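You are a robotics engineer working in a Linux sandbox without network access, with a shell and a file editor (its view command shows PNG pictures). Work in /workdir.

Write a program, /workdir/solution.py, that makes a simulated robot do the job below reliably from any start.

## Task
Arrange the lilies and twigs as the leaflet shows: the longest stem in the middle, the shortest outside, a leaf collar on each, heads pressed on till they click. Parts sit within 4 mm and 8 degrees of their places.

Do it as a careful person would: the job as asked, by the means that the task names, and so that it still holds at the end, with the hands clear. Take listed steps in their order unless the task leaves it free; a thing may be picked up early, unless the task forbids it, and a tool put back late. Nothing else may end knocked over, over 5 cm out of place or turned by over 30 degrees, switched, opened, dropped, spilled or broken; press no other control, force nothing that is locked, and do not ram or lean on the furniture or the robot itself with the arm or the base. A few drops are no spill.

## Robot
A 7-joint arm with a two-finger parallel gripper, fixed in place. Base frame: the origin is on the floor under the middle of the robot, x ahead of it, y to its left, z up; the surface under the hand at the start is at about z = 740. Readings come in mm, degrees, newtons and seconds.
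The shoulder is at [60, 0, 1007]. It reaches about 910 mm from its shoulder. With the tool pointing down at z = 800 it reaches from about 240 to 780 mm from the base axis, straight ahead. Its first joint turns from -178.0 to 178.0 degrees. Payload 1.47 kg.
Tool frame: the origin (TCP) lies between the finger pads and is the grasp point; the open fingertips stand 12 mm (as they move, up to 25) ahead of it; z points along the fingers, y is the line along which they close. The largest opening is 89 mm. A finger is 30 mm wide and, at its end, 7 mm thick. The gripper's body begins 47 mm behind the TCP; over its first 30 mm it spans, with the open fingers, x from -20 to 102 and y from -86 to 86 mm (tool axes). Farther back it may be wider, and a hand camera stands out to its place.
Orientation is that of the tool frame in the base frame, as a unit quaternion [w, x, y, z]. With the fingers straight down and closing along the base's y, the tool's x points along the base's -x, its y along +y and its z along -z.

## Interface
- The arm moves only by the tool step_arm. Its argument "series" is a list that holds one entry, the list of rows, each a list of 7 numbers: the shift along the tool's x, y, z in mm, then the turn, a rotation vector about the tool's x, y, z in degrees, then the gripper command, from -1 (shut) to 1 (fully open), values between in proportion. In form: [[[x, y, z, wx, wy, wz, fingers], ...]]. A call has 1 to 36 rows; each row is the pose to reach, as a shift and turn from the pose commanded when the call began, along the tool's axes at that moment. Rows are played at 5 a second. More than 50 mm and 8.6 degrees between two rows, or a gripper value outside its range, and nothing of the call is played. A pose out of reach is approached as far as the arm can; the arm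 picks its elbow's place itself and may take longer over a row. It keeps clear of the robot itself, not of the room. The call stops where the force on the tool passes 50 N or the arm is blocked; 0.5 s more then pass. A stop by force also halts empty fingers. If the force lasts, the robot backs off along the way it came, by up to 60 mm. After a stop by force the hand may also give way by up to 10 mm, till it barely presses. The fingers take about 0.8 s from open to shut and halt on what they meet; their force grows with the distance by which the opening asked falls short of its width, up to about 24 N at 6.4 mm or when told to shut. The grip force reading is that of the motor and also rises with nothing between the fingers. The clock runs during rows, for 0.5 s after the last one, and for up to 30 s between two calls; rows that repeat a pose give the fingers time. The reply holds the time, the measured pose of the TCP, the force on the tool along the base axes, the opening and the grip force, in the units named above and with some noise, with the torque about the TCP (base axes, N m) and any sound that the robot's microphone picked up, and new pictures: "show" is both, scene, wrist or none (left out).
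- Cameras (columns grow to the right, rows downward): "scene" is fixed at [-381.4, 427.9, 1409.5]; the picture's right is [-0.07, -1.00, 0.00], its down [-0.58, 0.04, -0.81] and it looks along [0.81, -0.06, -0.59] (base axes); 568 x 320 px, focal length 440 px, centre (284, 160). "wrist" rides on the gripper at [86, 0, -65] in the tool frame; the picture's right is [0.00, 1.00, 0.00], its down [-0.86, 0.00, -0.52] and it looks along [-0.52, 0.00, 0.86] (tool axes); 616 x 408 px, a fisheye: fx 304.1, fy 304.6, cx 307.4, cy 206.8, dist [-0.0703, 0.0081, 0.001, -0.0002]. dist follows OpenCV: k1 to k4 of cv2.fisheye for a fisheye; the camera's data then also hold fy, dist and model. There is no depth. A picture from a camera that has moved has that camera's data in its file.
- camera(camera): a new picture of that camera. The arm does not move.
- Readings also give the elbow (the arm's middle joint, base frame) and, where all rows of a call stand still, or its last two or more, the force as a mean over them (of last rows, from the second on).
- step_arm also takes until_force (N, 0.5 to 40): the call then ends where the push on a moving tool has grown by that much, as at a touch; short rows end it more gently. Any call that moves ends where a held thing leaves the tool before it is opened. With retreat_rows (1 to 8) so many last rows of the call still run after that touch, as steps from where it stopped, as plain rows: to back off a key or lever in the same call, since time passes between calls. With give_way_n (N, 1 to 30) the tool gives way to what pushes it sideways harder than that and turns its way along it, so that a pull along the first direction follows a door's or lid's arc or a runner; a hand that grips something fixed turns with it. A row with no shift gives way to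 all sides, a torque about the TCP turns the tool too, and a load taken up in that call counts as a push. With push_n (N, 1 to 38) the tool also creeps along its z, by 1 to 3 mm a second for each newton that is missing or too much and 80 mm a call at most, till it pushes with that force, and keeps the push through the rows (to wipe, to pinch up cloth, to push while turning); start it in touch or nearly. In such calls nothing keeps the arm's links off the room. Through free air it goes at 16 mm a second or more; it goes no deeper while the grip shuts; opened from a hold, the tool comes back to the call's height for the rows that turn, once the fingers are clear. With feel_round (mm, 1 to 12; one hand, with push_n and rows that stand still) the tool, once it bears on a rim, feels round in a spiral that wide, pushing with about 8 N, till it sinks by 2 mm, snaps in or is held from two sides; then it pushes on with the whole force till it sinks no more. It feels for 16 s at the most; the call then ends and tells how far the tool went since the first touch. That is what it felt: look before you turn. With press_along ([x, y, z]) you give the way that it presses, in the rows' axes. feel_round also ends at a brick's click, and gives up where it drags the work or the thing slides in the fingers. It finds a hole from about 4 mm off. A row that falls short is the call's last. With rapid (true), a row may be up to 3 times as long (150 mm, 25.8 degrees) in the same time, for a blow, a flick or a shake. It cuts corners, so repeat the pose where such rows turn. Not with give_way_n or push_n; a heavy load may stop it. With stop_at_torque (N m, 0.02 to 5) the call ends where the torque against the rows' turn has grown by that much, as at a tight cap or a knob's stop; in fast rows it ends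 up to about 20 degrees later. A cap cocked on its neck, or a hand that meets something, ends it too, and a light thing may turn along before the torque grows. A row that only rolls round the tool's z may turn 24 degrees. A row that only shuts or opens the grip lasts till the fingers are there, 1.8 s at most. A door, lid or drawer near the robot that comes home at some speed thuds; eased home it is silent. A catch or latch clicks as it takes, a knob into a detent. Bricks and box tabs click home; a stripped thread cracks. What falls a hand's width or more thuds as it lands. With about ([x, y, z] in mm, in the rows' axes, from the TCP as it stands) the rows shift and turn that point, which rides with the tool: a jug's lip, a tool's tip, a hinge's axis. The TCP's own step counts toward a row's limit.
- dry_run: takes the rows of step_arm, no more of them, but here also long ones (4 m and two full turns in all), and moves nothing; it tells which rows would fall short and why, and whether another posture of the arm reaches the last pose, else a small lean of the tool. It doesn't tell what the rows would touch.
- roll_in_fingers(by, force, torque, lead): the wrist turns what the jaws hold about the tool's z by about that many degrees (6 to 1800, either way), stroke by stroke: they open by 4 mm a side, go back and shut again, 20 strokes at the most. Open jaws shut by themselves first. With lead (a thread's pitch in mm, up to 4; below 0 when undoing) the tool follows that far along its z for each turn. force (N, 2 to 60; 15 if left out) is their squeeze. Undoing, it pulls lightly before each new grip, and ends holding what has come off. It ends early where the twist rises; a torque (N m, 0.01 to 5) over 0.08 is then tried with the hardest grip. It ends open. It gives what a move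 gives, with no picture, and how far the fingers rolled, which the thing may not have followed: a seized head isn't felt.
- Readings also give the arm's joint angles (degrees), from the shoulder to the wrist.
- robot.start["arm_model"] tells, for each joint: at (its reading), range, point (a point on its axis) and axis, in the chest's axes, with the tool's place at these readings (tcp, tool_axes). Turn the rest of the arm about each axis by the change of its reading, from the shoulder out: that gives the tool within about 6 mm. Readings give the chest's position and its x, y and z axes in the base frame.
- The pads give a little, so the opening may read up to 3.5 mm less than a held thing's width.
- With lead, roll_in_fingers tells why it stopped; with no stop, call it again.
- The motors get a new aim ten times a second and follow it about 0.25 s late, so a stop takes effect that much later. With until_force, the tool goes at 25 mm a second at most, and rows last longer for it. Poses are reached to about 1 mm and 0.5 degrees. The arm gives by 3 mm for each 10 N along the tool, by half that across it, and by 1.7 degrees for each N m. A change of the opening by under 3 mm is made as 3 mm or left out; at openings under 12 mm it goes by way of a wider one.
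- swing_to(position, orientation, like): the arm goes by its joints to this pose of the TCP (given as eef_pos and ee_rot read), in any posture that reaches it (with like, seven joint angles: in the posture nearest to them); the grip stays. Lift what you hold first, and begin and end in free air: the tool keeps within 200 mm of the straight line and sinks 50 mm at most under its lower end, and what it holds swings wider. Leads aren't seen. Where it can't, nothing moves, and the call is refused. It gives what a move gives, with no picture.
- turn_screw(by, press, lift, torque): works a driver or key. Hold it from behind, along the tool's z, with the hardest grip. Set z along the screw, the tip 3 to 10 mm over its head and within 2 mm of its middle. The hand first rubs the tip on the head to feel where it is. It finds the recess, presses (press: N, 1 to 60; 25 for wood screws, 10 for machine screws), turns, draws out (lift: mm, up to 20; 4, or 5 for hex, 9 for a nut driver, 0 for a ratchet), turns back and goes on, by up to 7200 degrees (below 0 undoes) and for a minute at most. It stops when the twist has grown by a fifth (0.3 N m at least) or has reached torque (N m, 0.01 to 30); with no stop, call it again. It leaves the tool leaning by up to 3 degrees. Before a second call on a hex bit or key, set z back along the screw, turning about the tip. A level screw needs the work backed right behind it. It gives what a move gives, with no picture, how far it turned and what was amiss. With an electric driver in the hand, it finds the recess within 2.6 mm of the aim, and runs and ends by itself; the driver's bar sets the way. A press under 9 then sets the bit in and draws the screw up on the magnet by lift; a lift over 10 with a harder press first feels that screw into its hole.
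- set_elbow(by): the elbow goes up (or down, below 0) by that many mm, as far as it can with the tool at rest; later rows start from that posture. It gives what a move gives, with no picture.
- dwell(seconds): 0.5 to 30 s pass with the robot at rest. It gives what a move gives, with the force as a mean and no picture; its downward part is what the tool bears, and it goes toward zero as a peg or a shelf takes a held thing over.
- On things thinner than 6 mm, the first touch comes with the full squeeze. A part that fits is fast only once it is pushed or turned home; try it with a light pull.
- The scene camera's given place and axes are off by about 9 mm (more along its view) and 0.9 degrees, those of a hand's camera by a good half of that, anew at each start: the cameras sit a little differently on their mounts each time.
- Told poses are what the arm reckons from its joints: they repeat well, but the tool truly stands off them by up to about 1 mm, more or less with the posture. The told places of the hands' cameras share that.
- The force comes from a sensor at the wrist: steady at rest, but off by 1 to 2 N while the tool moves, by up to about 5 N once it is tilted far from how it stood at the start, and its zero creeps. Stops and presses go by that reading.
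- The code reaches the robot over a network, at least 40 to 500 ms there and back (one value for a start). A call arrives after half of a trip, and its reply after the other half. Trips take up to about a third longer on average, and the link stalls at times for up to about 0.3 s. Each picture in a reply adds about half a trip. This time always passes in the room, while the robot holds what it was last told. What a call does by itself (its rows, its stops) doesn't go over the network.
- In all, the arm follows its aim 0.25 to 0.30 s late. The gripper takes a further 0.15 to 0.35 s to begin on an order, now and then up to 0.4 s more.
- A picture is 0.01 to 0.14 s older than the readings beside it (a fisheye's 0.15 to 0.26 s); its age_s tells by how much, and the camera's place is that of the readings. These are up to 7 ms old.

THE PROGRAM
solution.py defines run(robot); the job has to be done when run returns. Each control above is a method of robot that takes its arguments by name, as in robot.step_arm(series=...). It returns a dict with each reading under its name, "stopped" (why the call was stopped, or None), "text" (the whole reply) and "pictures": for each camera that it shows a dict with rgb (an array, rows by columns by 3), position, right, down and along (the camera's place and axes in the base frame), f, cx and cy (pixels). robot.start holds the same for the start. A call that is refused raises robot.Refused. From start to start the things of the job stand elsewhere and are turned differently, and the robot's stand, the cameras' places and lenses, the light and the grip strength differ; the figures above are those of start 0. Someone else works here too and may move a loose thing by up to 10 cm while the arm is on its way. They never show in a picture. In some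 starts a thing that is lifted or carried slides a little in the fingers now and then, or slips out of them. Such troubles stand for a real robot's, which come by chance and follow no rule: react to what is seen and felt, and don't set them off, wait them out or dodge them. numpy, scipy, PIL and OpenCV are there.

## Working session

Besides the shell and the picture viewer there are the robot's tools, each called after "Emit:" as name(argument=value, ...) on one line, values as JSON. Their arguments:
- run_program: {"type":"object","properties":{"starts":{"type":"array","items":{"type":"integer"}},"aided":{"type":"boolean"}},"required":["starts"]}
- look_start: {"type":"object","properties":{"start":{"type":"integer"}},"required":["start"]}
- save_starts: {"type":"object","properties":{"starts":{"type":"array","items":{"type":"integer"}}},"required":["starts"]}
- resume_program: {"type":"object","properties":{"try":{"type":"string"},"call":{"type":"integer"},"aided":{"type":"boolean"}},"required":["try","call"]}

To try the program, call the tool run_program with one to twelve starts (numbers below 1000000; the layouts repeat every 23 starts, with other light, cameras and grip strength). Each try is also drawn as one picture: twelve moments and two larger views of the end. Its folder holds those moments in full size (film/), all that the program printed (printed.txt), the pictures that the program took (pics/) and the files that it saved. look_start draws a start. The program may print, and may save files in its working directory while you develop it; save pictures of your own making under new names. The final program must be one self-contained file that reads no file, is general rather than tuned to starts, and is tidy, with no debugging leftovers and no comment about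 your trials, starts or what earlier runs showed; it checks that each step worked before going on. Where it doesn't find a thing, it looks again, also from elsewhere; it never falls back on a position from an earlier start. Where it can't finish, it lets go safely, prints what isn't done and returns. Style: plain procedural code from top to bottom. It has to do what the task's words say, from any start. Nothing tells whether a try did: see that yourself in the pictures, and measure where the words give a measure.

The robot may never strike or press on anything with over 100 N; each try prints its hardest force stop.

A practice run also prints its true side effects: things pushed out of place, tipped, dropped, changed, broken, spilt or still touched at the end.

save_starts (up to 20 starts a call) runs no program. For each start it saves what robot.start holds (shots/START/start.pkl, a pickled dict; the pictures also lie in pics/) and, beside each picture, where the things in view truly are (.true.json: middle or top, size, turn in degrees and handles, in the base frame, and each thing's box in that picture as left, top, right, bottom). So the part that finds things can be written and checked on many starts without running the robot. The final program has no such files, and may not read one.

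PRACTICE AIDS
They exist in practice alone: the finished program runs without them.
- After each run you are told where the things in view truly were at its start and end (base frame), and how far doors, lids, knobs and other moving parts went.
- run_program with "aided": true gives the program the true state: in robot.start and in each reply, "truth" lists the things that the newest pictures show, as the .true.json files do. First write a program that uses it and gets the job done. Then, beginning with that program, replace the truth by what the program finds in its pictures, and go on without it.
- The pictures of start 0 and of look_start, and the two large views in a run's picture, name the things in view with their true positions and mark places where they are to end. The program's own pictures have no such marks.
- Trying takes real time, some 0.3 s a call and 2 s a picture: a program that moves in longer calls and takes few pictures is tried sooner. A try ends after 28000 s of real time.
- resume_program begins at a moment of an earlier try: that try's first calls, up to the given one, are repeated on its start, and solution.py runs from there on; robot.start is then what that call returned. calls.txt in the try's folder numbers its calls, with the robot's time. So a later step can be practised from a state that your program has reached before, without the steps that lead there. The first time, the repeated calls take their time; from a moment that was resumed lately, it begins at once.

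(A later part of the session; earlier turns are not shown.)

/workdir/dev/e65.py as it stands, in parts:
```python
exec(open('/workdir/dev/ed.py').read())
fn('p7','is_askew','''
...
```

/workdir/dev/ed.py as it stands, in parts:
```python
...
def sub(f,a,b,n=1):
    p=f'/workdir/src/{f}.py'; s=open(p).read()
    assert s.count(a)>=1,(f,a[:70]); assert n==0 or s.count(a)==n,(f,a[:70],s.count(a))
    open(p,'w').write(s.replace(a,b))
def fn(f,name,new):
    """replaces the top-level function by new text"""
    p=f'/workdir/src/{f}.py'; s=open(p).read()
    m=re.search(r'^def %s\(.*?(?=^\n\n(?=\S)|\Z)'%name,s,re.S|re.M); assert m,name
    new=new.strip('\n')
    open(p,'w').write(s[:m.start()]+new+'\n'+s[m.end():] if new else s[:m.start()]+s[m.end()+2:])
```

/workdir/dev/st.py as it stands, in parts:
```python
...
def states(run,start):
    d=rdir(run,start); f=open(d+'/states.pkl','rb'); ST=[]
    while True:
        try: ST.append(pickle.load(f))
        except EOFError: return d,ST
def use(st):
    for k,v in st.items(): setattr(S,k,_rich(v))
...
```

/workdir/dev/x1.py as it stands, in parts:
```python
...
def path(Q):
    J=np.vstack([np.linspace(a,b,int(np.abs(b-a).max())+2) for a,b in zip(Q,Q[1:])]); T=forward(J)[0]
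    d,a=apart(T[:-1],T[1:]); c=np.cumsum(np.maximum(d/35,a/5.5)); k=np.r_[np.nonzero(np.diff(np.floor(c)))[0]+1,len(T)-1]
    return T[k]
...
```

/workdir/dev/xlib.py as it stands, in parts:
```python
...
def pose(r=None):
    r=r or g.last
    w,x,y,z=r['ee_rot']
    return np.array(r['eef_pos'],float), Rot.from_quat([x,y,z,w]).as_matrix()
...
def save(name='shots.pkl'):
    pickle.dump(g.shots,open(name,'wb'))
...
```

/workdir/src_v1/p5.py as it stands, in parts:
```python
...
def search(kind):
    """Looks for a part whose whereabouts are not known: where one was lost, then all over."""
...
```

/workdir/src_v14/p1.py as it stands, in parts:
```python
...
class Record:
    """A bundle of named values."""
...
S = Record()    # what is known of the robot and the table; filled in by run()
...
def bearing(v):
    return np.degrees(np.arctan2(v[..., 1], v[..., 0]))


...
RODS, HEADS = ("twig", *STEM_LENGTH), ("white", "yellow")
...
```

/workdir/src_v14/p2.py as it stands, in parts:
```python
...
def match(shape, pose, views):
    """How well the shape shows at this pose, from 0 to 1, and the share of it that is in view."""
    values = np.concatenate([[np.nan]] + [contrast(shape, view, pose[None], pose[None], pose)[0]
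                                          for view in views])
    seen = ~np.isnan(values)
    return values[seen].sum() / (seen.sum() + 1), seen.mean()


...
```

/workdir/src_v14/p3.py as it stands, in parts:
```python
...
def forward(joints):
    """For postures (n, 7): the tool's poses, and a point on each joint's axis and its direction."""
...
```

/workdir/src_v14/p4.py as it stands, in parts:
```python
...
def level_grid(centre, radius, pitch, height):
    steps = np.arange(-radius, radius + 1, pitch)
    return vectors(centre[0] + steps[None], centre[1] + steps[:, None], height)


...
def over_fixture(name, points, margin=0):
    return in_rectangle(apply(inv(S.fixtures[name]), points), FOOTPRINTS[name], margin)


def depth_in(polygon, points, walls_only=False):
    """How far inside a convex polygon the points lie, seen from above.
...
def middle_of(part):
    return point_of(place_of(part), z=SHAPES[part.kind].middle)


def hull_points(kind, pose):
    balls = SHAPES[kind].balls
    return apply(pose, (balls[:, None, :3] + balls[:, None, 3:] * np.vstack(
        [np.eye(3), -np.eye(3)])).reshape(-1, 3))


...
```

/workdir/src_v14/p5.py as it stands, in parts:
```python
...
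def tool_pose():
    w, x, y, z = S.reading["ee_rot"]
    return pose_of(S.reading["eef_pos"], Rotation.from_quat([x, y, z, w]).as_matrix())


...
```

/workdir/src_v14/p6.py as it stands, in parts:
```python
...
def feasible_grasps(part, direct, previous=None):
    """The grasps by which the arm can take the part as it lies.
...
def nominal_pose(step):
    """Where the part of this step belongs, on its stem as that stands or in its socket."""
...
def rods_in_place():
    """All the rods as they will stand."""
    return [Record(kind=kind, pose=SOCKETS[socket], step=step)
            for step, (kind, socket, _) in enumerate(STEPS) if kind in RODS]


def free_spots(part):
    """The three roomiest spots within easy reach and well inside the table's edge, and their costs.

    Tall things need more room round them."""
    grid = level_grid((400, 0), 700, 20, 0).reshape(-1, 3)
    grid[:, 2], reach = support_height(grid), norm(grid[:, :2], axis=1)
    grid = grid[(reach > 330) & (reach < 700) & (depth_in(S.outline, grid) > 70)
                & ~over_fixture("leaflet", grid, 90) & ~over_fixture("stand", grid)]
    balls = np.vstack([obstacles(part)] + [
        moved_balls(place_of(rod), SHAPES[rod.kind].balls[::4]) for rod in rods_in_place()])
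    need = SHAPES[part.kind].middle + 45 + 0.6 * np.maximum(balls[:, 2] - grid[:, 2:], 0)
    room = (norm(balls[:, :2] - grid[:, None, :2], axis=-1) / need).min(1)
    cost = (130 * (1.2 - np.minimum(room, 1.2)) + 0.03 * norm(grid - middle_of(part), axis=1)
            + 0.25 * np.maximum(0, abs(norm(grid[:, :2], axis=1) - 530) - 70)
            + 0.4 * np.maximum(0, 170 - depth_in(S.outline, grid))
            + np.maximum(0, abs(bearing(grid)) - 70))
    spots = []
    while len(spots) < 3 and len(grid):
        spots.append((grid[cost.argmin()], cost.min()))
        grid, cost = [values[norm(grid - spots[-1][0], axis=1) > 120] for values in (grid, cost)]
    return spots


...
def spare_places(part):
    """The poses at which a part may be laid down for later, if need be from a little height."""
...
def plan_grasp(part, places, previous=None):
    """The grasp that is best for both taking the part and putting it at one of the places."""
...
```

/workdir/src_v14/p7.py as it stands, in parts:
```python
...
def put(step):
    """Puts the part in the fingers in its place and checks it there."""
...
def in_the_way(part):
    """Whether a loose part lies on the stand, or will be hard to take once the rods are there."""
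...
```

```bash
cd /workdir; python - <<'E'
import glob,re,os
for d in sorted(glob.glob('runs/0[2-4]*_start*')):
    f=d+'/replies.txt'
    if not os.path.exists(f): continue
    L=open(f).read().splitlines()
    log=open(d+'/log.txt').read() if os.path.exists(d+'/log.txt') else ''
    n=log.count('slipped out')
    if not n: continue
    kinds=re.findall(r'TROUBLE the (.*?) slipped out',log)
    out=[]
    prev=None; grips=0; held=False; t0=0
    for l in L:
        m=re.match(r'(\d+) ([\d.]+) \[(.*?)\] \[(.*?)\] ([\d.]+) ([\d.]+)',l)
        if not m: continue
        c,t=int(m[1]),float(m[2]); p=[float(x) for x in m[3].split(',')]; gap,gf=float(m[5]),float(m[6])
        h=gap>3 and gf>14
        if h and not held: grips+=1; t0=t; p0=p
        if 'left the tool' in l or (held and gap<2):
            out.append(f"c{c} t{t:.0f} grip#{grips} held{t-t0:.0f}s at {[round(x) for x in p]} from {[round(x) for x in p0]} {'thud' if 'thud' in l else ''}")
        held=h
    print(d[5:],kinds,out)
E
cat src/p6.py | grep -v '#D' | python -c "
import sys,re
s=sys.stdin.read()
for n in ['plan_put','spare_places']:
    m=re.search(r'^def '+n+r'\(.*?(?=^def |\Z)',s,re.S|re.M)
    if m: print(m.group(0))
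"
```

```text
021_start25 ['yellow head'] ['c52 t168 grip#1 held6s at [770, 266, 954] from [770, 266, 777] ']
023_start26 ['short stem'] ['c240 t735 grip#9 held6s at [225, 544, 935] from [73, 515, 842] thud']
025_start41 ['leaf collar'] ['c933 t2361 grip#35 held2s at [588, 309, 800] from [589, 309, 764] ']
026_start71 ['yellow head'] ['c555 t1406 grip#21 held13s at [679, 264, 1031] from [728, -132, 772] thud']
028_start46 ['white head', 'white head'] ['c44 t148 grip#1 held19s at [-12, 566, 834] from [435, 118, 780] ', 'c45 t148 grip#1 held19s at [-13, 566, 835] from [435, 118, 780] ', 'c564 t1434 grip#21 held16s at [-1, 558, 827] from [822, 238, 775] thud']
028_start50 ['leaf collar', 'leaf collar'] ['c404 t1164 grip#15 held11s at [555, 5, 1031] from [315, -441, 780] thud', 'c901 t2413 grip#24 held25s at [355, 15, 953] from [428, 465, 770] thud']
029_start54 ['twig'] ['c847 t2580 grip#23 held13s at [299, 354, 1110] from [490, 102, 770] thud']
029_start55 ['leaf collar'] ['c535 t1190 grip#14 held3s at [618, -170, 817] from [618, -169, 768] ']
029_start57 ['yellow head'] ['c464 t1274 grip#17 held10s at [452, -338, 990] from [293, -505, 772] thud']
031_start73 ['twig'] ['c309 t986 grip#8 held22s at [365, 299, 1027] from [463, 131, 979] ']
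034_start136 ['twig', 'twig', 'twig'] ['c141 t377 grip#4 held7s at [133, 665, 1018] from [55, 688, 933] ', 'c216 t618 grip#5 held187s at [477, 601, 774] from [95, 756, 933] ', 'c940 t2718 grip#23 held2s at [90, 692, 840] from [91, 693, 805] ', 'c1281 t3614 grip#34 held8s at [385, 525, 1008] from [102, 752, 916] ']
035_start136 ['twig'] ['c253 t980 grip#6 held7s at [362, 528, 873] from [356, 514, 770] thud', 'c1424 t4304 grip#41 held117s at [326, 369, 919] from [713, 202, 776] ']
036_start182 ['yellow head'] ['c696 t1944 grip#21 held14s at [625, -34, 814] from [732, 168, 782] ']
037_start186 ['white head'] ['c639 t1829 grip#23 held2s at [898, -46, 811] from [899, -46, 780] ']
037_start189 ['leaf collar'] ['c346 t1047 grip#13 held8s at [430, -339, 954] from [444, -648, 768] thud']
037_start190 ['medium stem', 'yellow head'] ['c224 t621 grip#9 held6s at [330, 502, 974] from [136, 585, 867] ', 'c618 t1777 grip#20 held8s at [636, 205, 967] from [758, -56, 773] thud']
042_start206 ['short stem', 'leaf collar'] ['c234 t600 grip#9 held6s at [202, 456, 922] from [48, 521, 843] ', 'c367 t973 grip#14 held6s at [727, 185, 893] from [770, 122, 780] ']
043_start207 ['white head'] ['c40 t129 grip#1 held13s at [9, 562, 874] from [435, 119, 780] thud']
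045_start213 ['white head'] ['c46 t154 grip#1 held34s at [52, 623, 991] from [597, 51, 787] thud']
045_start216 ['white head'] ['c483 t1264 grip#17 held16s at [485, 296, 828] from [555, -556, 784] ']
def plan_put(part, grasp, in_hand, places):
    """The best of the places for a part that is held like this, or None."""
    tools, balls = places.poses @ inv(in_hand), obstacles(part)
    load, steps = Record(kind=part.kind, in_hand=in_hand), np.array([8, 18, 30, 45, 60])
    spare = reach_left(pose_of(np.outer(places.entry + 45, places.way)) @ tools)
    heights = (np.outer(places.entry, [0, 0.25, 0.5, 0.75, 1, 1, 1])
               + np.outer(np.clip(25 + spare, 20, 45), [0, 0, 0, 0, 0, 0.45, 1]))
    way_in = pose_of(heights[..., None] * places.way) @ tools[:, None]
    distance, angle = apart(tool_pose(), tools)
    costs = places.cost + 0.1 * angle * (distance < 150) + setback_cost(way_in[:, -1])
    live = np.nonzero((tools[:, 2, 2] < 0.25) & (reach_left(way_in[:, -1]) > 0))[0]
    if len(live):
        live = live[hand_distance(tools[live], grasp.opening) > 0.3]
    live, best = live[np.argsort(costs[live])], None
    for batch in np.split(live, np.arange(12, len(live), 12))[:8]:
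        if not len(batch) or best and best.cost < costs[batch[0]] + 12:
            break
        ways_out = (tools[batch, None] @ shift(z=-steps),
                    pose_of(np.outer(steps, places.way)) @ tools[batch, None])
        back, up = [np.minimum(sweep_distance(way, grasp.opening, balls),
                               np.maximum(0.5, reach_left(way[:, -1]))) for way in ways_out]
        cost = costs[batch] + crowding(np.minimum.reduce([
            sweep_distance(way_in[batch], grasp.width, balls),
            sweep_distance(tools[batch, None], grasp.opening, balls),
            load_distance(way_in[batch, -1], load, balls) + 2, np.maximum(back, up)]))
        free = np.nonzero(np.isfinite(cost))[0]
        if not len(free):
            continue
        joints, effort = best_postures(way_in[batch[free]][:, [-1, 0]])
        total = cost[free] + effort
        k = free[total.argmin()]
        if total.min() < (best.cost if best else np.inf):
            best = Record(pose=places.poses[batch[k]], way=places.way, entry=places.entry[batch[k]],
                          hover=way_in[batch[k], -1], joints=joints[total.argmin()],
                          cost=total.min(), exact=places.cost[batch[k]] == 0,
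                          along_tool=back[k] >= min(up[k], 4))
    return best



def spare_places(part):
    """The poses at which a part may be laid down for later, if need be from a little height."""
    rests, effort = easy_rests(part)
    choices = [(shift(z=drop) @ pose_of(spot) @ turn(z=bearing(spot)) @ rests, 0 * effort,
                cost + effort + 25 * drop)
               for spot, cost in free_spots(part) for drop in (0, 6, 15)]
    if part.kind in RODS:
        choices.append(rack_places())
    poses, entry, cost = map(np.concatenate, zip(*choices))
    return Record(poses=poses, way=UP, entry=entry, cost=cost, direct=False)
```

```bash
cd /workdir; cat dev/st.py; cat src/p6.py | grep -v '#D' | python -c "
import sys,re
s=sys.stdin.read()
for n in ['easy_rests','plan_for_load','crowding']:
    m=re.search(r'^def '+n+r'\(.*?(?=^def |\Z)',s,re.S|re.M)
    if m: print(m.group(0))
"; sed -n 40,50p src/p4.py; grep -n "def depth_in" -A8 src/p*.py
```

```text
exec(open('/workdir/dev/off.py').read())
def _rich(x):
    if isinstance(x,tuple) and len(x)==2 and isinstance(x[0],str) and x[0]=='Record': return Record(**{k:_rich(v) for k,v in x[1].items()})
    if isinstance(x,list): return [_rich(v) for v in x]
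    return x
def states(run,start):
    d=rdir(run,start); f=open(d+'/states.pkl','rb'); ST=[]
    while True:
        try: ST.append(pickle.load(f))
        except EOFError: return d,ST
def use(st):
    for k,v in st.items(): setattr(S,k,_rich(v))
def placed(kind,socket):
    return next(p for p in S.parts if p.step is not None and STEPS[p.step][1]==socket and SORTS[p.kind]==kind)
def easy_rests(part):
    """Ways of resting in which a part is easy to take, or else lies as it did, and their costs.

    They are given on a spot at the origin, with x pointing away from the robot."""
    if part.kind in RODS:
        yaw, spin = combinations([0, 90, 180, 270], np.arange(0, 360, 15))
        return (shift(z=8) @ turn(z=yaw) @ turn(y=90) @ turn(z=spin)
                @ shift(z=-SHAPES[part.kind].middle)), np.full(len(yaw), 150)
    if part.kind == "collar":
        yaw, lean, spin = combinations([0, -45, 45, 90], [0, -10, 10, -88, 88], [0, 180])
        rests = turn(z=yaw) @ shift(z=3 + 7.2 * abs(sin(lean))) @ turn(x=lean) @ turn(z=spin)
    else:
        yaw, lean, spin = combinations([0, -50, 50, -100, 100], [0], np.arange(30, 390, 60))
        rests = turn(z=180 + yaw) @ shift(-30, 0, 15) @ turn(y=73.5) @ turn(z=spin)
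    as_it_lay = turn(z=-bearing(middle_of(part))) @ pose_of(np.zeros(3), part.pose[:3, :3])
    balls = moved_balls(as_it_lay, SHAPES[part.kind].balls)
    as_it_lay = shift(z=4 + (balls[:, 3] - balls[:, 2]).max()) @ as_it_lay
    return (np.vstack([rests, turn(z=[0, -60, 60]) @ as_it_lay]),
            np.r_[0.2 * abs(yaw) + 2.5 * abs(lean), 420, 420, 420])



def crowding(distance):
    """The cost of coming this near to something; infinite where it would be touched."""
    return np.where(distance > 0.3, 60 / (1 + np.maximum(distance, 0)), np.inf)



def find_table(views):
    """The outline of the table top."""
    grid = level_grid((400, 0), 1200, 10, S.table)
    top = (seen_colour(views, grid, TABLE) > 0.7) & (norm(grid[..., :2], axis=-1) > 170)
    top = cv2.morphologyEx(top.astype(np.uint8), cv2.MORPH_OPEN, np.ones((3, 3)))
    count, labels = cv2.connectedComponents(cv2.dilate(top, np.ones((11, 11))))
    if count < 2:
        raise Trouble("the table was not seen")
    return hull_of(grid[(labels == np.bincount(labels[top > 0]).argmax()) & (top > 0)])


src/p4.py:25:def depth_in(polygon, points, walls_only=False):
src/p4.py-26-    """How far inside a convex polygon the points lie, seen from above.
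src/p4.py-27-
src/p4.py-28-    Only edges that the robot stands well inside of can have a wall along them."""
src/p4.py-29-    inward = unit((np.roll(polygon, -1, 0) - polygon)[:, ::-1] * [-1, 1])
src/p4.py-30-    base = -(inward * polygon).sum(1)
src/p4.py-31-    chosen = base > (300 if walls_only else -np.inf)
src/p4.py-32-    return (points[..., :2] @ inward[chosen].T + base[chosen]).min(-1, initial=1000)
src/p4.py-33-
```

```bash
cd /workdir; cat > dev/risk.py <<'E'
exec(open('/workdir/dev/st.py').read())
import sys,re,glob
from PIL import Image,ImageDraw
dirs=[d for r in sys.argv[1:] for d in sorted(glob.glob(f'/workdir/runs/{int(r):03d}_start*'))]
W=420; sheet=Image.new('RGB',(W*min(len(dirs),4),W*((len(dirs)+3)//4)),'white')
tot=np.zeros(4)
for k,d in enumerate(dirs):
    run,start=map(int,re.findall(r'(\d+)_start(\d+)',d)[0])
    _,ST=states(run,start); use(ST[0])
    rows=[]
    for l in open(d+'/replies.txt'):
        m=re.match(r'(\d+) ([\d.]+) \[(.*?)\] \[(.*?)\] ([\d.]+) ([\d.]+) \[(.*?)\]',l)
        if m: rows.append((int(m[1]),float(m[2]),np.array([float(x) for x in m[3].split(',')]),float(m[5]),float(m[6]),np.array([float(x) for x in m[7].split()])))
    im=Image.new('RGB',(W,W),'white'); dr=ImageDraw.Draw(im)
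    def px(p): return (W/2-p[1]/2200*W, W*0.72-p[0]/2200*W*1.0)
    dr.polygon([px(p) for p in S.outline],fill=(200,215,240))
    dr.ellipse([*(np.array(px((0,0)))-5),*(np.array(px((0,0)))+5)],fill='black')
    for name,col in (('stand','brown'),('rack','orange'),('board','tan'),('leaflet','gray')):
        g=level_grid((400,0),900,10,0).reshape(-1,3)
        try:
            for p in g[over_fixture(name,g,0)]: dr.point(px(p),fill=col)
        except Exception as e: pass
    acc=np.zeros(4)
    for a,b in zip(rows,rows[1:]):
        if not(a[3]>3 and a[4]>14 and b[3]>3 and b[4]>14): continue
        dist=norm(a[2]-b[2])
        if dist<3: continue
        n=int(dist/10)+2
        P=forward(np.linspace(a[5],b[5],n))[0][:,:3,3] if dist>150 else np.linspace(a[2],b[2],n)
        seg=norm(np.diff(P,axis=0),axis=1); P=P[1:]
        dep=depth_in(S.outline,P); h=P[:,2]-740
        risk=np.clip(1-dep/(30+0.45*h),0,1)
        acc+=[seg.sum(),(seg*risk).sum(),(seg*(dep<0)).sum(),(seg*h).sum()]
        for p,r in zip(P,risk): dr.ellipse([*(np.array(px(p))-1),*(np.array(px(p))+1)],fill=(int(255*r),int(160*(1-r)),0))
    dr.text((5,5),f'{start} L{start%23} risk {acc[1]/acc[0]:.2f}',fill='black')
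    sheet.paste(im,(W*(k%4),W*(k//4))); tot+=acc
    print(start,start%23,'len %.0f risk %.3f outside %.3f mean h %.0f'%(acc[0],acc[1]/acc[0],acc[2]/acc[0],acc[3]/acc[0]))
print('all',tot[1]/tot[0],tot[2]/tot[0],tot[3]/tot[0]); sheet.save('/workdir/v/risk.png')
E
python dev/risk.py 42 45
```

```text
200 16 len 18760 risk 0.032 outside 0.003 mean h 220
201 17 len 16550 risk 0.006 outside 0.000 mean h 229
202 18 len 25737 risk 0.104 outside 0.009 mean h 255
203 19 len 19541 risk 0.031 outside 0.005 mean h 243
204 20 len 17383 risk 0.023 outside 0.000 mean h 234
206 22 len 18207 risk 0.037 outside 0.003 mean h 232
208 1 len 20281 risk 0.034 outside 0.008 mean h 240
211 4 len 20586 risk 0.035 outside 0.004 mean h 235
212 5 len 16991 risk 0.076 outside 0.000 mean h 241
213 6 len 21210 risk 0.069 outside 0.005 mean h 259
214 7 len 23191 risk 0.021 outside 0.000 mean h 223
216 9 len 20734 risk 0.059 outside 0.003 mean h 235
all 0.045698637867958566 0.0035732873435139873 237.8402776082986
```

View /workdir/v/risk.png

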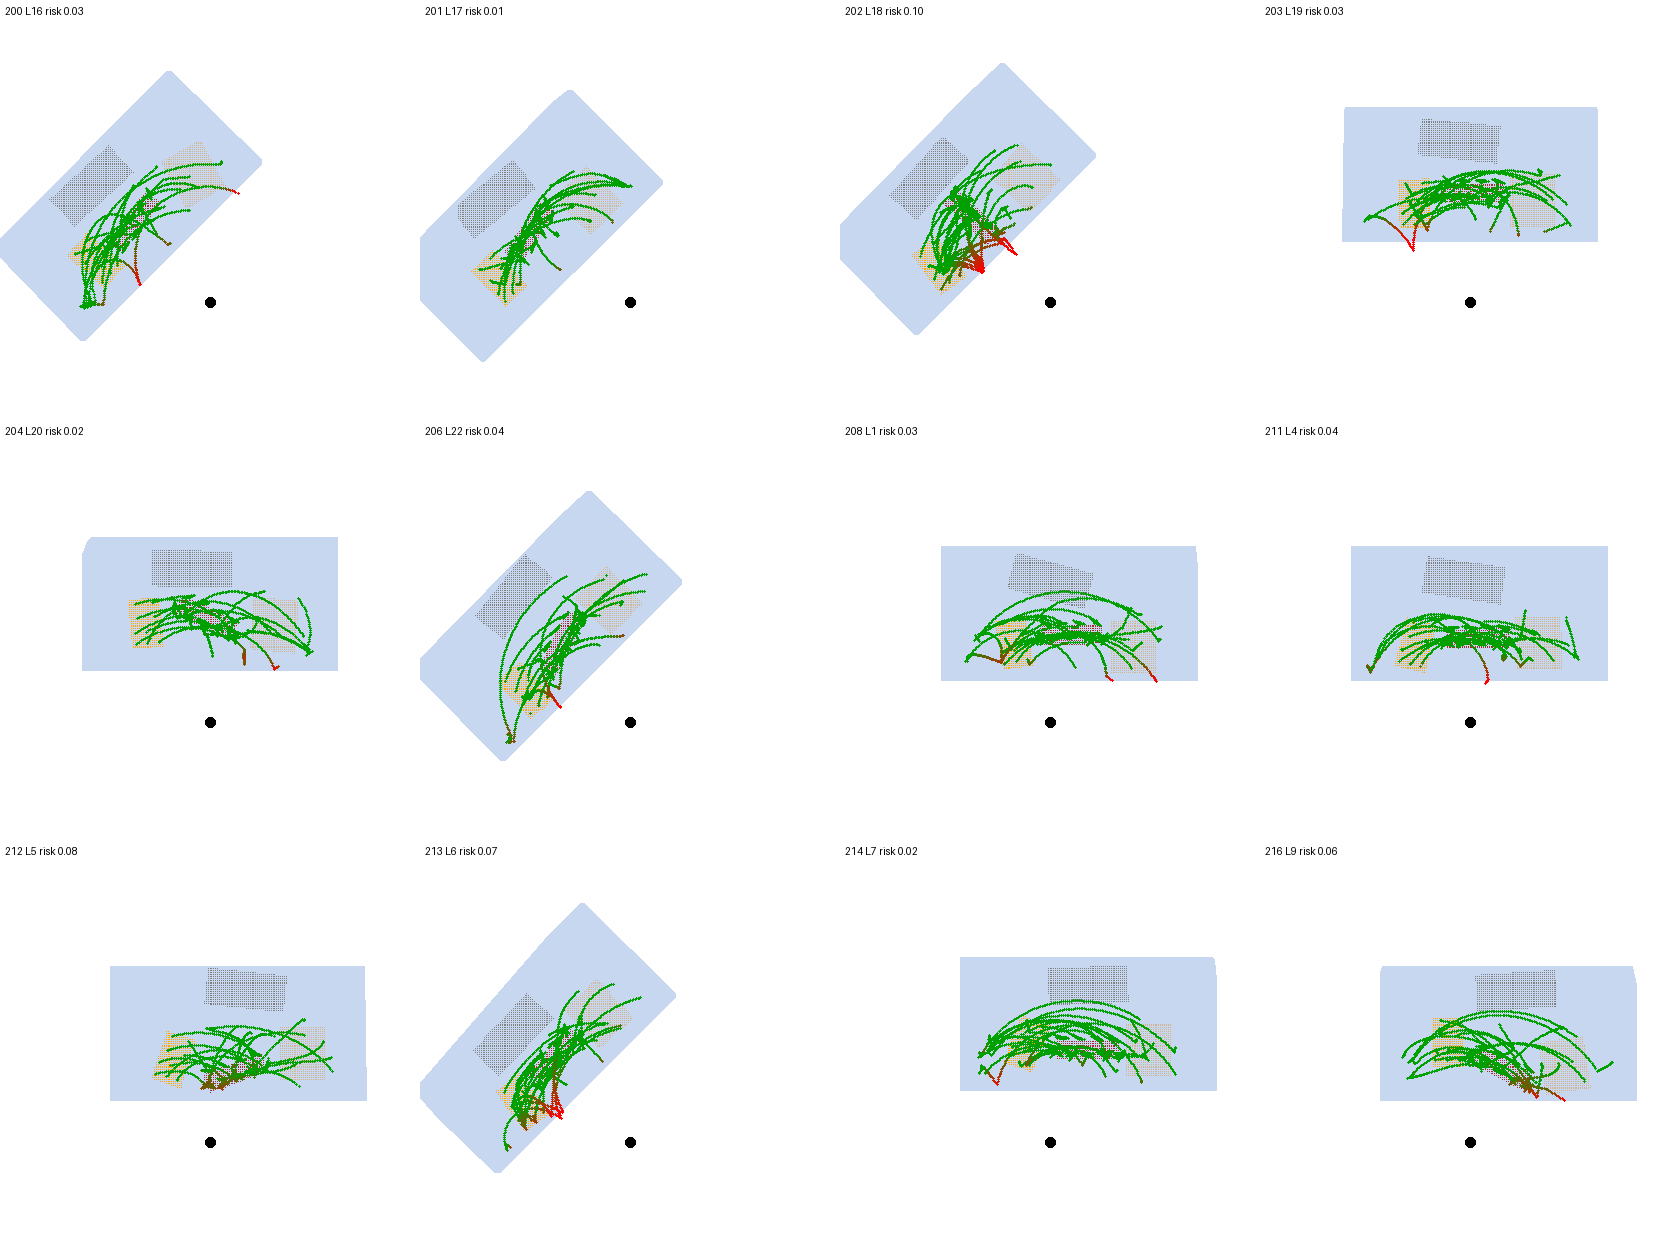

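```bash
cd /workdir; cat > dev/t50.py <<'E'
exec(open('/workdir/dev/st.py').read())
import sys,time
for run,start in [(45,213),(43,207)]:
    d,ST=states(run,start); use(ST[0])
    for p in S.parts:
        if in_the_way(p):
            print(start,p.kind,middle_of(p).round(), 'depth',depth_in(S.outline,middle_of(p)).round())
            for spot,c in free_spots(p): print('  spot',spot.round(),round(c),'depth',depth_in(S.outline,spot).round(),'bearing',bearing(spot).round())
            places=spare_places(p); t=time.time()
            g=plan_grasp(p,places)
            print('  grasp',g.style,g.cost,g.put.cost,g.put.pose[:3,3].round(),g.joints.round(),g.put.joints.round(),time.time()-t)
    print([(p.kind,middle_of(p).round()[:2].tolist()) for p in S.parts if p.kind not in RODS])
E
python dev/t50.py 2>&1 | grep -v "^plan"; cat src/p3.py | grep -v '#D' | python -c "
import sys,re
s=sys.stdin.read()
for n in ['best_postures','strain','clearance']:
    m=re.search(r'^def '+n+r'\(.*?(?=^def |\Z)',s,re.S|re.M)
    if m: print(m.group(0))
"; grep -n "def plan_for_load" -A22 src/p7.py | grep -v '#D'
```

```text
213 white [578.  80. 765.] depth 98.0
  spot [620. 140. 752.] 92 depth 170.0 bearing 13.0
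  spot [400. 220. 740.] 99 depth 71.0 bearing 29.0
  spot [-20. 680. 740.] 100 depth 99.0 bearing 92.0
  grasp (np.float64(61.5), 49.6, np.int64(45), np.int64(0), 2) 66.40817886089826 110.93372720985674 [649. 147. 767.] [-13.  34.  -0.  96.  38.  72.  -2.] [ 12.  14.  -1. 128.  78.  22. 124.] 3.918471574783325
213 collar [563. 424. 751.] depth 330.0
  spot [620. 140. 752.] 76 depth 170.0 bearing 13.0
  spot [  0. 680. 740.] 84 depth 113.0 bearing 90.0
  spot [400. 220. 740.] 87 depth 71.0 bearing 29.0
  grasp (np.float64(12.0), 14, np.int64(0), np.int64(0), 0) 21.91663616653019 79.02103537872497 [620. 140. 755.] [40. 44. -0. 75. -1. 60. 78.] [ 14.  30.   0. 101.   0.  50.   1.] 5.213472843170166
[('yellow', [667.0, 291.0]), ('yellow', [794.0, -45.0]), ('white', [841.0, 124.0]), ('white', [578.0, 80.0]), ('white', [643.0, 30.0]), ('collar', [538.0, 180.0]), ('collar', [309.0, 326.0]), ('collar', [414.0, 143.0]), ('collar', [563.0, 424.0]), ('collar', [802.0, 277.0])]
207 white [401. 132. 754.] depth 59.0
  spot [-20. 620. 740.] 72 depth 106.0 bearing 92.0
  spot [680.  40. 752.] 101 depth 191.0 bearing 3.0
  spot [260. 360. 740.] 108 depth 120.0 bearing 54.0
  grasp (np.float64(61.5), 49.6, np.int64(45), np.int64(0), 3) 56.8011967832422 86.27496009246835 [-21. 650. 755.] [  3.  22.  -3. 113.  25.  77. -21.] [ 97.  22.  -1. 119.  77.  19. 130.] 2.086148262023926
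[('yellow', [594.0, 124.0]), ('yellow', [740.0, -131.0]), ('white', [798.0, 231.0]), ('white', [646.0, -36.0]), ('white', [401.0, 132.0]), ('collar', [739.0, 92.0]), ('collar', [655.0, 220.0]), ('collar', [336.0, 142.0]), ('collar', [280.0, 215.0]), ('collar', [547.0, 417.0])]
def best_postures(stops):
    """For each series of poses (m, k, 4, 4): a posture at its first pose from which the others are
    reached in turn, and its cost; the cost is infinite where there is none."""
    twist, wrist = combinations([0, -45, 45], np.arange(4))
    seeds = np.zeros((len(stops), len(twist), 7)) + [0, 10, 0, 85, 0, 0, 0]
    seeds[..., 0] = bearing(stops[:, :1, :3, 3].reshape(-1, 1, 3) - S.arm.points[0]) - 0.5 * twist
    seeds[..., 2] = twist
    seeds[..., 4:6] = np.array([(0, 75), (80, 70), (-80, 70), (0, -10)])[wrist]
    seeds, stops = seeds.reshape(-1, 7), np.repeat(stops, len(twist), 0)
    seeds[:, 6] = bearing((inv(forward(seeds)[0]) @ stops[:, 0])[:, :3, 0])
    first, reached = solve(stops[:, 0], seeds, 25)
    cost, joints = np.where(reached, 0.0, np.inf), first.copy()
    for k in range(stops.shape[1]):
        live = np.isfinite(cost)
        if live.any():
            after, reached = solve(stops[live, k], joints[live], 8)
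            room = arm_distance(after)
            fine = reached & (np.abs(after - joints[live]).max(1) < 45) & (room > 3)
            effort = strain(after) + np.maximum(0, 25 - room)
            cost[live] = np.maximum(cost[live], np.where(fine, effort, np.inf))
            joints[live] = after
    best = cost.reshape(-1, len(twist)).argmin(1) + np.arange(0, len(cost), len(twist))
    return first[best], cost[best]

def strain(joints):
    """How awkward postures are: twisted, stretched, folded back or near a joint's limit."""
    margin = np.minimum(joints - S.arm.limits[0], S.arm.limits[1] - joints)
    easy = np.clip(joints, [-97, -38, -180, 50, -110, -15, -180],
                   [97, 180, 180, 135, 110, 180, 180])
    return (np.abs(joints) @ [0, 0, 0.2, 0, 0.1, 0, 0.03] + 2.5 * np.maximum(0, 28 - margin).sum(1)
            + np.abs(joints - easy) @ [1, 2, 0, 1.5, 1, 1.5, 0])



def clearance(poses, gap=None):
    """For each pose of the tool, how far the hand and what it holds are from everything else."""
    balls, gap = obstacles(), S.gap if gap is None else gap
    distance = np.minimum(ball_distance(poses, gap, balls), hand_distance(poses, gap))
    return np.minimum(distance, load_distance(poses, S.load, balls)) if S.load else distance



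297:def plan_for_load(places):
298-    plan = plan_put(S.load, S.load.grasp, S.load.in_hand, places)
299-    if plan is None:
300-        S.load.failures += 2
301-        raise Trouble(f"the {NAMES[S.load.kind]} cannot be put down as it is held")
302-    S.load.hover = plan.hover
303-    return plan
304-
305-
306-def tool_over(plan, height=0.0):
307-    """The tool's pose that holds the part this far over its place."""
308-    return pose_of(height * plan.way) @ plan.pose @ inv(S.load.in_hand)
309-
310-
311-def height_over(plan):
312-    return (tool_pose()[:3, 3] - tool_over(plan)[:3, 3]) @ plan.way
313-
314-
315-def line_up(step):
316-    """Brings the part just over its place, looking at both on the way; gives the plan."""
317-    plan = plan_for_load(places_for(step))
318-    for _ in range(3):
319-        travel(plan.hover, plan.joints, tool_over(plan))
```

```bash
cd /workdir; cat src/p6.py | grep -v '#D' | python -c "
import sys,re
s=sys.stdin.read()
for n in ['feasible_grasps']:
    m=re.search(r'^def '+n+r'\(.*?(?=^def |\Z)',s,re.S|re.M)
    if m: print(m.group(0))
"
cat > dev/t51.py <<'E'
exec(open('/workdir/dev/st.py').read())
import sys,time,glob,re
seen=set()
for d in sorted(glob.glob('/workdir/runs/0*_start*'),reverse=True):
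    run,start=map(int,re.findall(r'(\d+)_start(\d+)',d)[0])
    if run not in (36,37,39,42,43,45) or start%23 in seen: continue
    seen.add(start%23)
    d,ST=states(run,start); use(ST[0])
    for p in list(S.parts):
        if p.kind in RODS or not over_fixture("stand", middle_of(p)[None], 140)[0]: continue
        known=S.parts; out=[]
        for rods in (0,1):
            S.parts=known+(rods_in_place() if rods else [])
            for direct in (True,False):
                out.append(min((g.cost for g in feasible_grasps(p,direct=direct)),default=np.inf))
        S.parts=known
        if out[2]>90: print(start%23,start,p.kind,middle_of(p).round()[:2],'now direct %.0f any %.0f | rods direct %.0f any %.0f'%tuple(out), 'on stand' if over_fixture("stand", hull_points(p.kind, p.pose)).any() else '',flush=True)
print(sorted(seen))
E
python dev/t51.py 2>&1 | grep -v "^plan"
```

```text
def feasible_grasps(part, direct, previous=None):
    """The grasps by which the arm can take the part as it lies.

    Kinds of grasp that were tried on it cost more, and so does a change from the previous plan."""
    grasps = []
    for way in (rod_holds(part) if part.kind in RODS else head_holds() if part.kind in HEADS
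                else collar_holds()):
        found = free_grasps(part, way, direct) if way.direct.any() or not direct else []
        for grasp in found:
            grasp.cost += 40 * part.tried.count(grasp.style)
            if previous:
                grasp.cost += min(30, sum(apart(previous.tool, grasp.tool)))
        grasps += sorted(found, key=lambda grasp: grasp.cost)[:70]
    if not grasps:
        return []
    tools = np.array([grasp.tool for grasp in grasps])
    stops = np.stack([tools @ shift(z=-70), tools, shift(z=55) @ tools], 1)
    for grasp, joints, effort in zip(grasps, *best_postures(stops)):
        grasp.joints, grasp.cost = joints, grasp.cost + effort
    return [grasp for grasp in grasps if np.isfinite(grasp.cost)]



9 216 yellow [ 280. -348.] now direct inf any 62 | rods direct inf any 62 
7 214 yellow [ 634. -504.] now direct 121 any 90 | rods direct 131 any 127 
7 214 collar [ 425. -458.] now direct inf any 78 | rods direct inf any 78 
7 214 collar [ 636. -425.] now direct 63 any 63 | rods direct inf any 134 
7 214 collar [ 326. -491.] now direct 108 any 79 | rods direct 108 any 79 
6 213 white [578.  80.] now direct inf any 66 | rods direct inf any 66 
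6 213 collar [563. 424.] now direct 22 any 22 | rods direct inf any inf 
4 211 yellow [ 294. -269.] now direct inf any 64 | rods direct inf any 91 
4 211 collar [527. -86.] now direct 43 any 43 | rods direct 117 any 89 
1 208 yellow [ 298. -162.] now direct 182 any 57 | rods direct 182 any 58 
21 228 white [467. 503.] now direct 58 any 48 | rods direct 91 any 66 
21 228 white [499. 318.] now direct 34 any 34 | rods direct 116 any 63 
21 228 white [325. 298.] now direct inf any 91 | rods direct inf any 91 on stand
13 220 yellow [ 268. -267.] now direct 116 any 55 | rods direct 120 any 55 
2 209 yellow [742. 266.] now direct inf any 48 | rods direct inf any 59 
0 207 white [401. 132.] now direct inf any 57 | rods direct inf any 57 
22 206 white [735. 347.] now direct inf any 58 | rods direct inf any 58 
20 204 collar [ 479. -198.] now direct inf any 78 | rods direct inf any 78 
19 203 collar [676. -32.] now direct 20 any 20 | rods direct inf any inf 
18 202 white [454. 178.] now direct inf any 59 | rods direct inf any 63 
18 202 collar [413. 185.] now direct inf any 77 | rods direct inf any 77 
16 200 collar [481. 110.] now direct 152 any 77 | rods direct 152 any 77 
15 199 white [ 590. -228.] now direct 23 any 23 | rods direct 102 any 39 
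[0, 1, 2, 3, 4, 5, 6, 7, 8, 9, 10, 11, 12, 13, 14, 15, 16, 17, 18, 19, 20, 21, 22]
```

```bash
cd /workdir; grep -n "def rods_in_place" -A6 src/*.py | cut -c1-130; grep -n "rods_in_place" src/*.py | cut -c1-150; grep -n "def place_of" -A8 src/*.py | cut -c1-130;  grep -n "^def obstacles" -A8 src/p3.py; grep -n "STEPS =" -B1 -A8 src/p1.py;  grep -n -E "TROUBLE|=== step|  found white.* 0\.[5-9]|gone white" runs/045_start213/log.txt | sed -n '/call 5[0-9][0-9]/,$p' | cut -c1-120 | tail -60
```

```text
src/p6.py:218:def rods_in_place():
src/p6.py-219-    """All the rods as they will stand."""
src/p6.py-220-    return [Record(kind=kind, pose=SOCKETS[socket], step=step)
src/p6.py-221-            for step, (kind, socket, _) in enumerate(STEPS) if kind in RODS]
src/p6.py-222-
src/p6.py-223-
src/p6.py-224-def free_spots(part):
src/p6.py:218:def rods_in_place():
src/p6.py:233:        moved_balls(place_of(rod), SHAPES[rod.kind].balls[::4]) for rod in rods_in_place()])
src/p7.py:623:    S.parts = known + rods_in_place()
src/p4.py:95:def place_of(part):
src/p4.py-96-    """The pose of a part; one that is in place rides with the stand."""
src/p4.py-97-    return part.pose if part.step is None else S.fixtures["stand"] @ part.pose
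src/p4.py-98-
src/p4.py-99-
src/p4.py-100-def carry(parts, change):
src/p4.py-101-    for part in parts:
src/p4.py-102-        part.pose = change @ part.pose
src/p4.py-103-
58:def obstacles(target=None):
59-    """Spheres for all that stands on the table, with a margin round all but the target."""
60-    balls = [moved_balls(pose, fixture_balls(name)) for name, pose in S.fixtures.items()]
61-    balls += [moved_balls(place_of(part), SHAPES[part.kind].balls, 1.5)
62-              for part in S.parts if part is not target]
63-    return np.vstack([np.zeros((0, 4))] + balls)
64-
65-
66-def solid_distance(points):
151-# The leaflet's steps: which part goes to which socket, and how it is turned there.
152:STEPS = [("twig", 5, 0), ("twig", 6, 0), ("twig", 7, 0), ("twig", 8, 0),
153-         ("long", 2, 0), ("medium", 1, 0), ("medium", 3, 0), ("short", 0, 0), ("short", 4, 0),
154-         ("collar", 0, 55), ("collar", 4, 125), ("collar", 1, 115), ("collar", 3, 65),
155-         ("collar", 2, 80),
156-         ("white", 0, 0), ("white", 4, 0), ("yellow", 1, 0), ("yellow", 3, 0), ("white", 2, 0)]
157-RODS, HEADS = ("twig", *STEM_LENGTH), ("white", "yellow")
158-SORTS = {"twig": "twig", **dict.fromkeys(STEM_LENGTH, "stem"), "collar": "collar",
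159-         **dict.fromkeys(HEADS, "head")}
160-NAMES = {"twig": "twig", **{kind: f"{kind} stem" for kind in STEM_LENGTH}, "collar": "leaf collar",
632:  found white lying [348.5 159.8 770. ] 0.42 [-0.4  0.5  0.8]
638:  found white lying [333.  440.4 822. ] 0.54 [-0.5  0.8  0.4]
735:TROUBLE no white head can be taken as it lies 
736:=== step 0 [('twig', 5, 0)] call 863 t 2422 real 1939
737:  found white lying [142.1 378.9 758. ] 0.65 [-0.5  0.7  0.6]
738:  found white lying [289.1 225.9 758. ] 0.41 [-0.2  0.7  0.7]
739:  found white lying [178.1 393.9 786. ] 0.64 [ 0.6 -0.8  0.3]
741:  found white lying [148.1 471.9 822. ] 0.57 [-0.7  0.7  0.2]
742:  found white lying [115.1 477.9 794. ] 0.54 [-0.6  0.7  0.3]
759:=== step 1 [('twig', 6, 0)] call 891 t 2493 real 1984
775:=== step 18 [('white', 2, 0)] call 918 t 2565 real 2028
777:gone white [135.4 436.4 795.4]
778:  found white lying [-18.6 525.4 786. ] 0.54 [ 0.4 -0.7  0.5]
780:  found white lying [ 62.4 546.4 806. ] 0.46 [0.6 0.7 0.4]
781:TROUBLE the white head has been moved 
782:=== step 18 [('white', 2, 0)] call 922 t 2574 real 2036
784:gone white [ 52.3 548.3 802.9]
785:  found white lying [162.3 646.3 786. ] 0.47 [0.6 0.6 0.4]
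786:TROUBLE the white head has been moved 
787:=== step 18 [('white', 2, 0)] call 928 t 2595 real 2045
790:gone white [147.6 645.6 764.5]
791:  found white lying [275.6 668.6 794. ] 0.34 [ 0.3 -0.8  0.5]
792:  found white lying [266.6 524.6 822. ] 0.26 [-0.8  0.6  0.2]
793:  found white lying [293.6 644.6 794. ] 0.32 [ 0.2 -0.8  0.5]
794:  found white lying [245.6 500.6 822. ] 0.36 [-0.6  0.5  0.6]
795:  found white lying [311.6 620.6 794. ] 0.27 [-0.3  0.9  0.3]
796:  found white lying [329.6 596.6 794. ] 0.26 [-0.8  0.2  0.5]
797:TROUBLE the white head has been moved 
798:=== step 18 [('white', 2, 0)] call 932 t 2604 real 2053
801:gone white [141.6 415.8 793.7]
803:  found white lying [260.6 246.8 786. ] 0.22 [-0.6  0.5  0.6]
805:  found white lying [ -3.4 510.8 786. ] 0.20 [ 0.6 -0.7  0.3]
807:  found white lying [236.6 270.8 786. ] 0.18 [-0.8  0.5  0.4]
808:TROUBLE the white head has been moved 
809:=== step 18 [('white', 2, 0)] call 941 t 2636 real 2070
810:  found white lying [347.6 429.8 822. ] 0.50 [-0.8 -0.5  0.3]
814:  found white lying [314.7 453.7 822. ] 0.55 [-0.6  0.7  0.4]
821:  found white lying [329.5 422.7 786. ] 0.28 [-0.6 -0.6  0.5]
823:TROUBLE the white head is not where it was 
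824:=== step 18 [('white', 2, 0)] call 958 t 2692 real 2101
825:  found white lying [274.5 232.7 770. ] 0.42 [-0.3  0.4  0.8]
827:gone white [309.3 223.2 778.3]
828:  found white lying [275.3 234.2 770. ] 0.36 [0.7 0.6 0.3]
829:  found white lying [335.3 174.2 770. ] 0.25 [ 0.6 -0.8  0.3]
831:  found white lying [389.3 117.2 758. ] 0.36 [-0.8  0.5  0.3]
832:  found white lying [149.3 357.2 758. ] 0.29 [ 0.6 -0.6  0.5]
833:  found white lying [356.3 150.2 758. ] 0.30 [-0.8  0.5  0.3]
834:TROUBLE the white head has been moved 
835:=== step 18 [('white', 2, 0)] call 968 t 2724 real 2119
837:gone white [259.9 220.2 760.1]
840:TROUBLE the white head has been moved 
841:=== step 18 [('white', 2, 0)] call 973 t 2739 real 2127
842:  found white lying [366.9 411.2 822. ] 0.54 [ 0.2 -0.8  0.5]
847:  found white lying [337.5 435.7 806. ] 0.38 [-0.7  0.7  0.2]
849:  found white lying [364.5 465.7 822. ] 0.51 [ 0.4  0.  -0.9]
850:TROUBLE the white head is not where it was 
851:=== step 18 [('white', 2, 0)] call 984 t 2778 real 2153
852:  found white lying [543.5 326.7 822. ] 0.51 [-0.3  0.8  0.5]
857:  found white lying [509.1 284.9 822. ] 0.47 [-0.5  0.8  0.4]
858:TROUBLE the white head is not where it was 
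```

```bash
cd /workdir; grep -n "def places_for" -A24 src/p6.py | cut -c1-130; grep -n "SOCKETS" src/p1.py; python - <<'E'
exec(open('/workdir/dev/st.py').read())
d,ST=states(45,213); use(ST[0])
for q in ([0,-14,0,87,0,106,0],[0,8,0,68,0,104,0],[0,8,0,75,0,97,0],[0,5,0,85,0,90,0],[0,10,0,80,0,90,0]):
    print(q,forward(np.array([q],float))[0][0,:3,3].round())
E
```

```text
188:def places_for(step):
189-    """The poses at which the part of this step may be let go.
190-
191-    way is the direction from which it comes in, and entry how far along that it first engages.
192-    A collar that cannot go on in its direction goes on in another, to be turned afterwards."""
193-    kind = STEPS[step][0]
194-    if kind in RODS:
195-        spin, short = combinations(np.arange(0, 360, 15), [0, 13])
196-        entry, cost = SOCKET_DEPTH - short, 3.0 * short
197-    elif kind == "collar":
198-        spin, short = combinations(np.arange(0, 360, 22.5), [0, 10, 22, 36])
199-        twist = abs((spin + 90) % 180 - 90)
200-        entry, cost = COLLAR_DROP - short, 2.0 * short + 110 * (twist > 0) + 0.7 * twist
201-    else:
202-        spin, short = combinations(np.arange(0, 360, 15), [0])
203-        entry, cost = HEAD_DEPTH - short, 70.0 * (spin % 60 > 0)
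204-    poses = nominal_pose(step) @ shift(z=short) @ turn(z=spin)
205-    return Record(poses=poses, way=poses[0, :3, 2], entry=entry, cost=cost, direct=True)
206-
207-
208-def rack_places():
209-    """The poses of a rod in the rack's holes that are known to be free, with entry and cost."""
210-    holes = S.fixtures["rack"] @ S.holes
211-    feet = np.array([place_of(part)[:3, 3] for part in S.parts])
212-    holes = holes[norm(holes[:, None, :3, 3] - feet, axis=-1).min(1) > 15]
141:SOCKETS = [shift(x, y, 65.5) @ turn(-back, side) @ shift(z=-SOCKET_DEPTH)
261:    shape.tubes = [(socket, 8, 6.3, 25, 6.3, BRASS, ()) for socket in SOCKETS]
276:          "sockets": sockets_shape(SOCKETS), "socket": sockets_shape([np.eye(4)]),
[0, -14, 0, 87, 0, 106, 0] [ 425.   -0. 1233.]
[0, 8, 0, 68, 0, 104, 0] [ 542.   -0. 1201.]
[0, 8, 0, 75, 0, 97, 0] [ 559.   -0. 1162.]
[0, 5, 0, 85, 0, 90, 0] [ 556.   -0. 1125.]
[0, 10, 0, 80, 0, 90, 0] [ 581.   -0. 1117.]
```

```bash
cd /workdir; python - <<'E'
exec(open('/workdir/dev/ed.py').read())
fn('p6','rods_in_place','''def arranged(kinds):
    """All the parts of these kinds as they will stand."""
    return [Record(kind=kind, pose=inv(S.fixtures["stand"]) @ nominal_pose(step), step=step)
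            for step, (kind, _, _) in enumerate(STEPS) if kind in kinds]
''')
sub('p6','''SHAPES[rod.kind].balls[::4]) for rod in rods_in_place()])''','''SHAPES[rod.kind].balls[::4]) for rod in arranged(RODS)])''')
sub('p6','''    cost = (130 * (1.2 - np.minimum(room, 1.2)) + 0.03 * norm(grid - middle_of(part), axis=1)
''','''    now = tool_pose()[:3, 3] if S.load else middle_of(part)
    cost = (130 * (1.2 - np.minimum(room, 1.2)) + 0.04 * norm(grid - now, axis=1)
''')
E
grep -n "def nominal_pose" -A14 src/*.py | cut -c1-130; grep -n "in_the_way" -B3 -A6 src/p7.py | tail -22
```

```text
src/p6.py:176:def nominal_pose(step):
src/p6.py-177-    """Where the part of this step belongs, on its stem as that stands or in its socket."""
src/p6.py-178-    kind, socket, direction = STEPS[step]
src/p6.py-179-    stand = S.fixtures["stand"]
src/p6.py-180-    if kind in RODS:
src/p6.py-181-        return stand @ SOCKETS[socket]
src/p6.py-182-    stem = stem_in(socket)
src/p6.py-183-    top = place_of(stem) @ shift(z=STEM_LENGTH[stem.kind])
src/p6.py-184-    along = (inv(top) @ stand @ turn(z=direction))[:3, 0]
src/p6.py-185-    return top @ turn(z=bearing(along)) @ shift(z=-COLLAR_DROP if kind == "collar" else -HEAD_DEPTH)
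src/p6.py-186-
src/p6.py-187-
src/p6.py-188-def places_for(step):
src/p6.py-189-    """The poses at which the part of this step may be let go.
src/p6.py-190-
610-    raise Trouble(f"no {NAMES[parts[0].kind]} can be taken as it lies")
611-
612-
613:def in_the_way(part):
614-    """Whether a loose part lies on the stand, or will be hard to take once the rods are there."""
615-    if part.step is not None or part.failures > 2:
616-        return False
617-    if over_fixture("stand", hull_points(part.kind, part.pose)).any():
618-        return True
619-    near = over_fixture("stand", middle_of(part)[None], 140)[0]
--
672-        for part in askew_parts():
673-            if part.failures < MOST_TURNS:
674-                return straighten(part)
675:        for part in filter(in_the_way, S.parts[:]):
676-            if move_aside(part):
677-                return False
678-        if step == len(STEPS):
679-            inspect()
680-            return all(part.failures >= MOST_TURNS for part in askew_parts())
681-        fetch(step)
```

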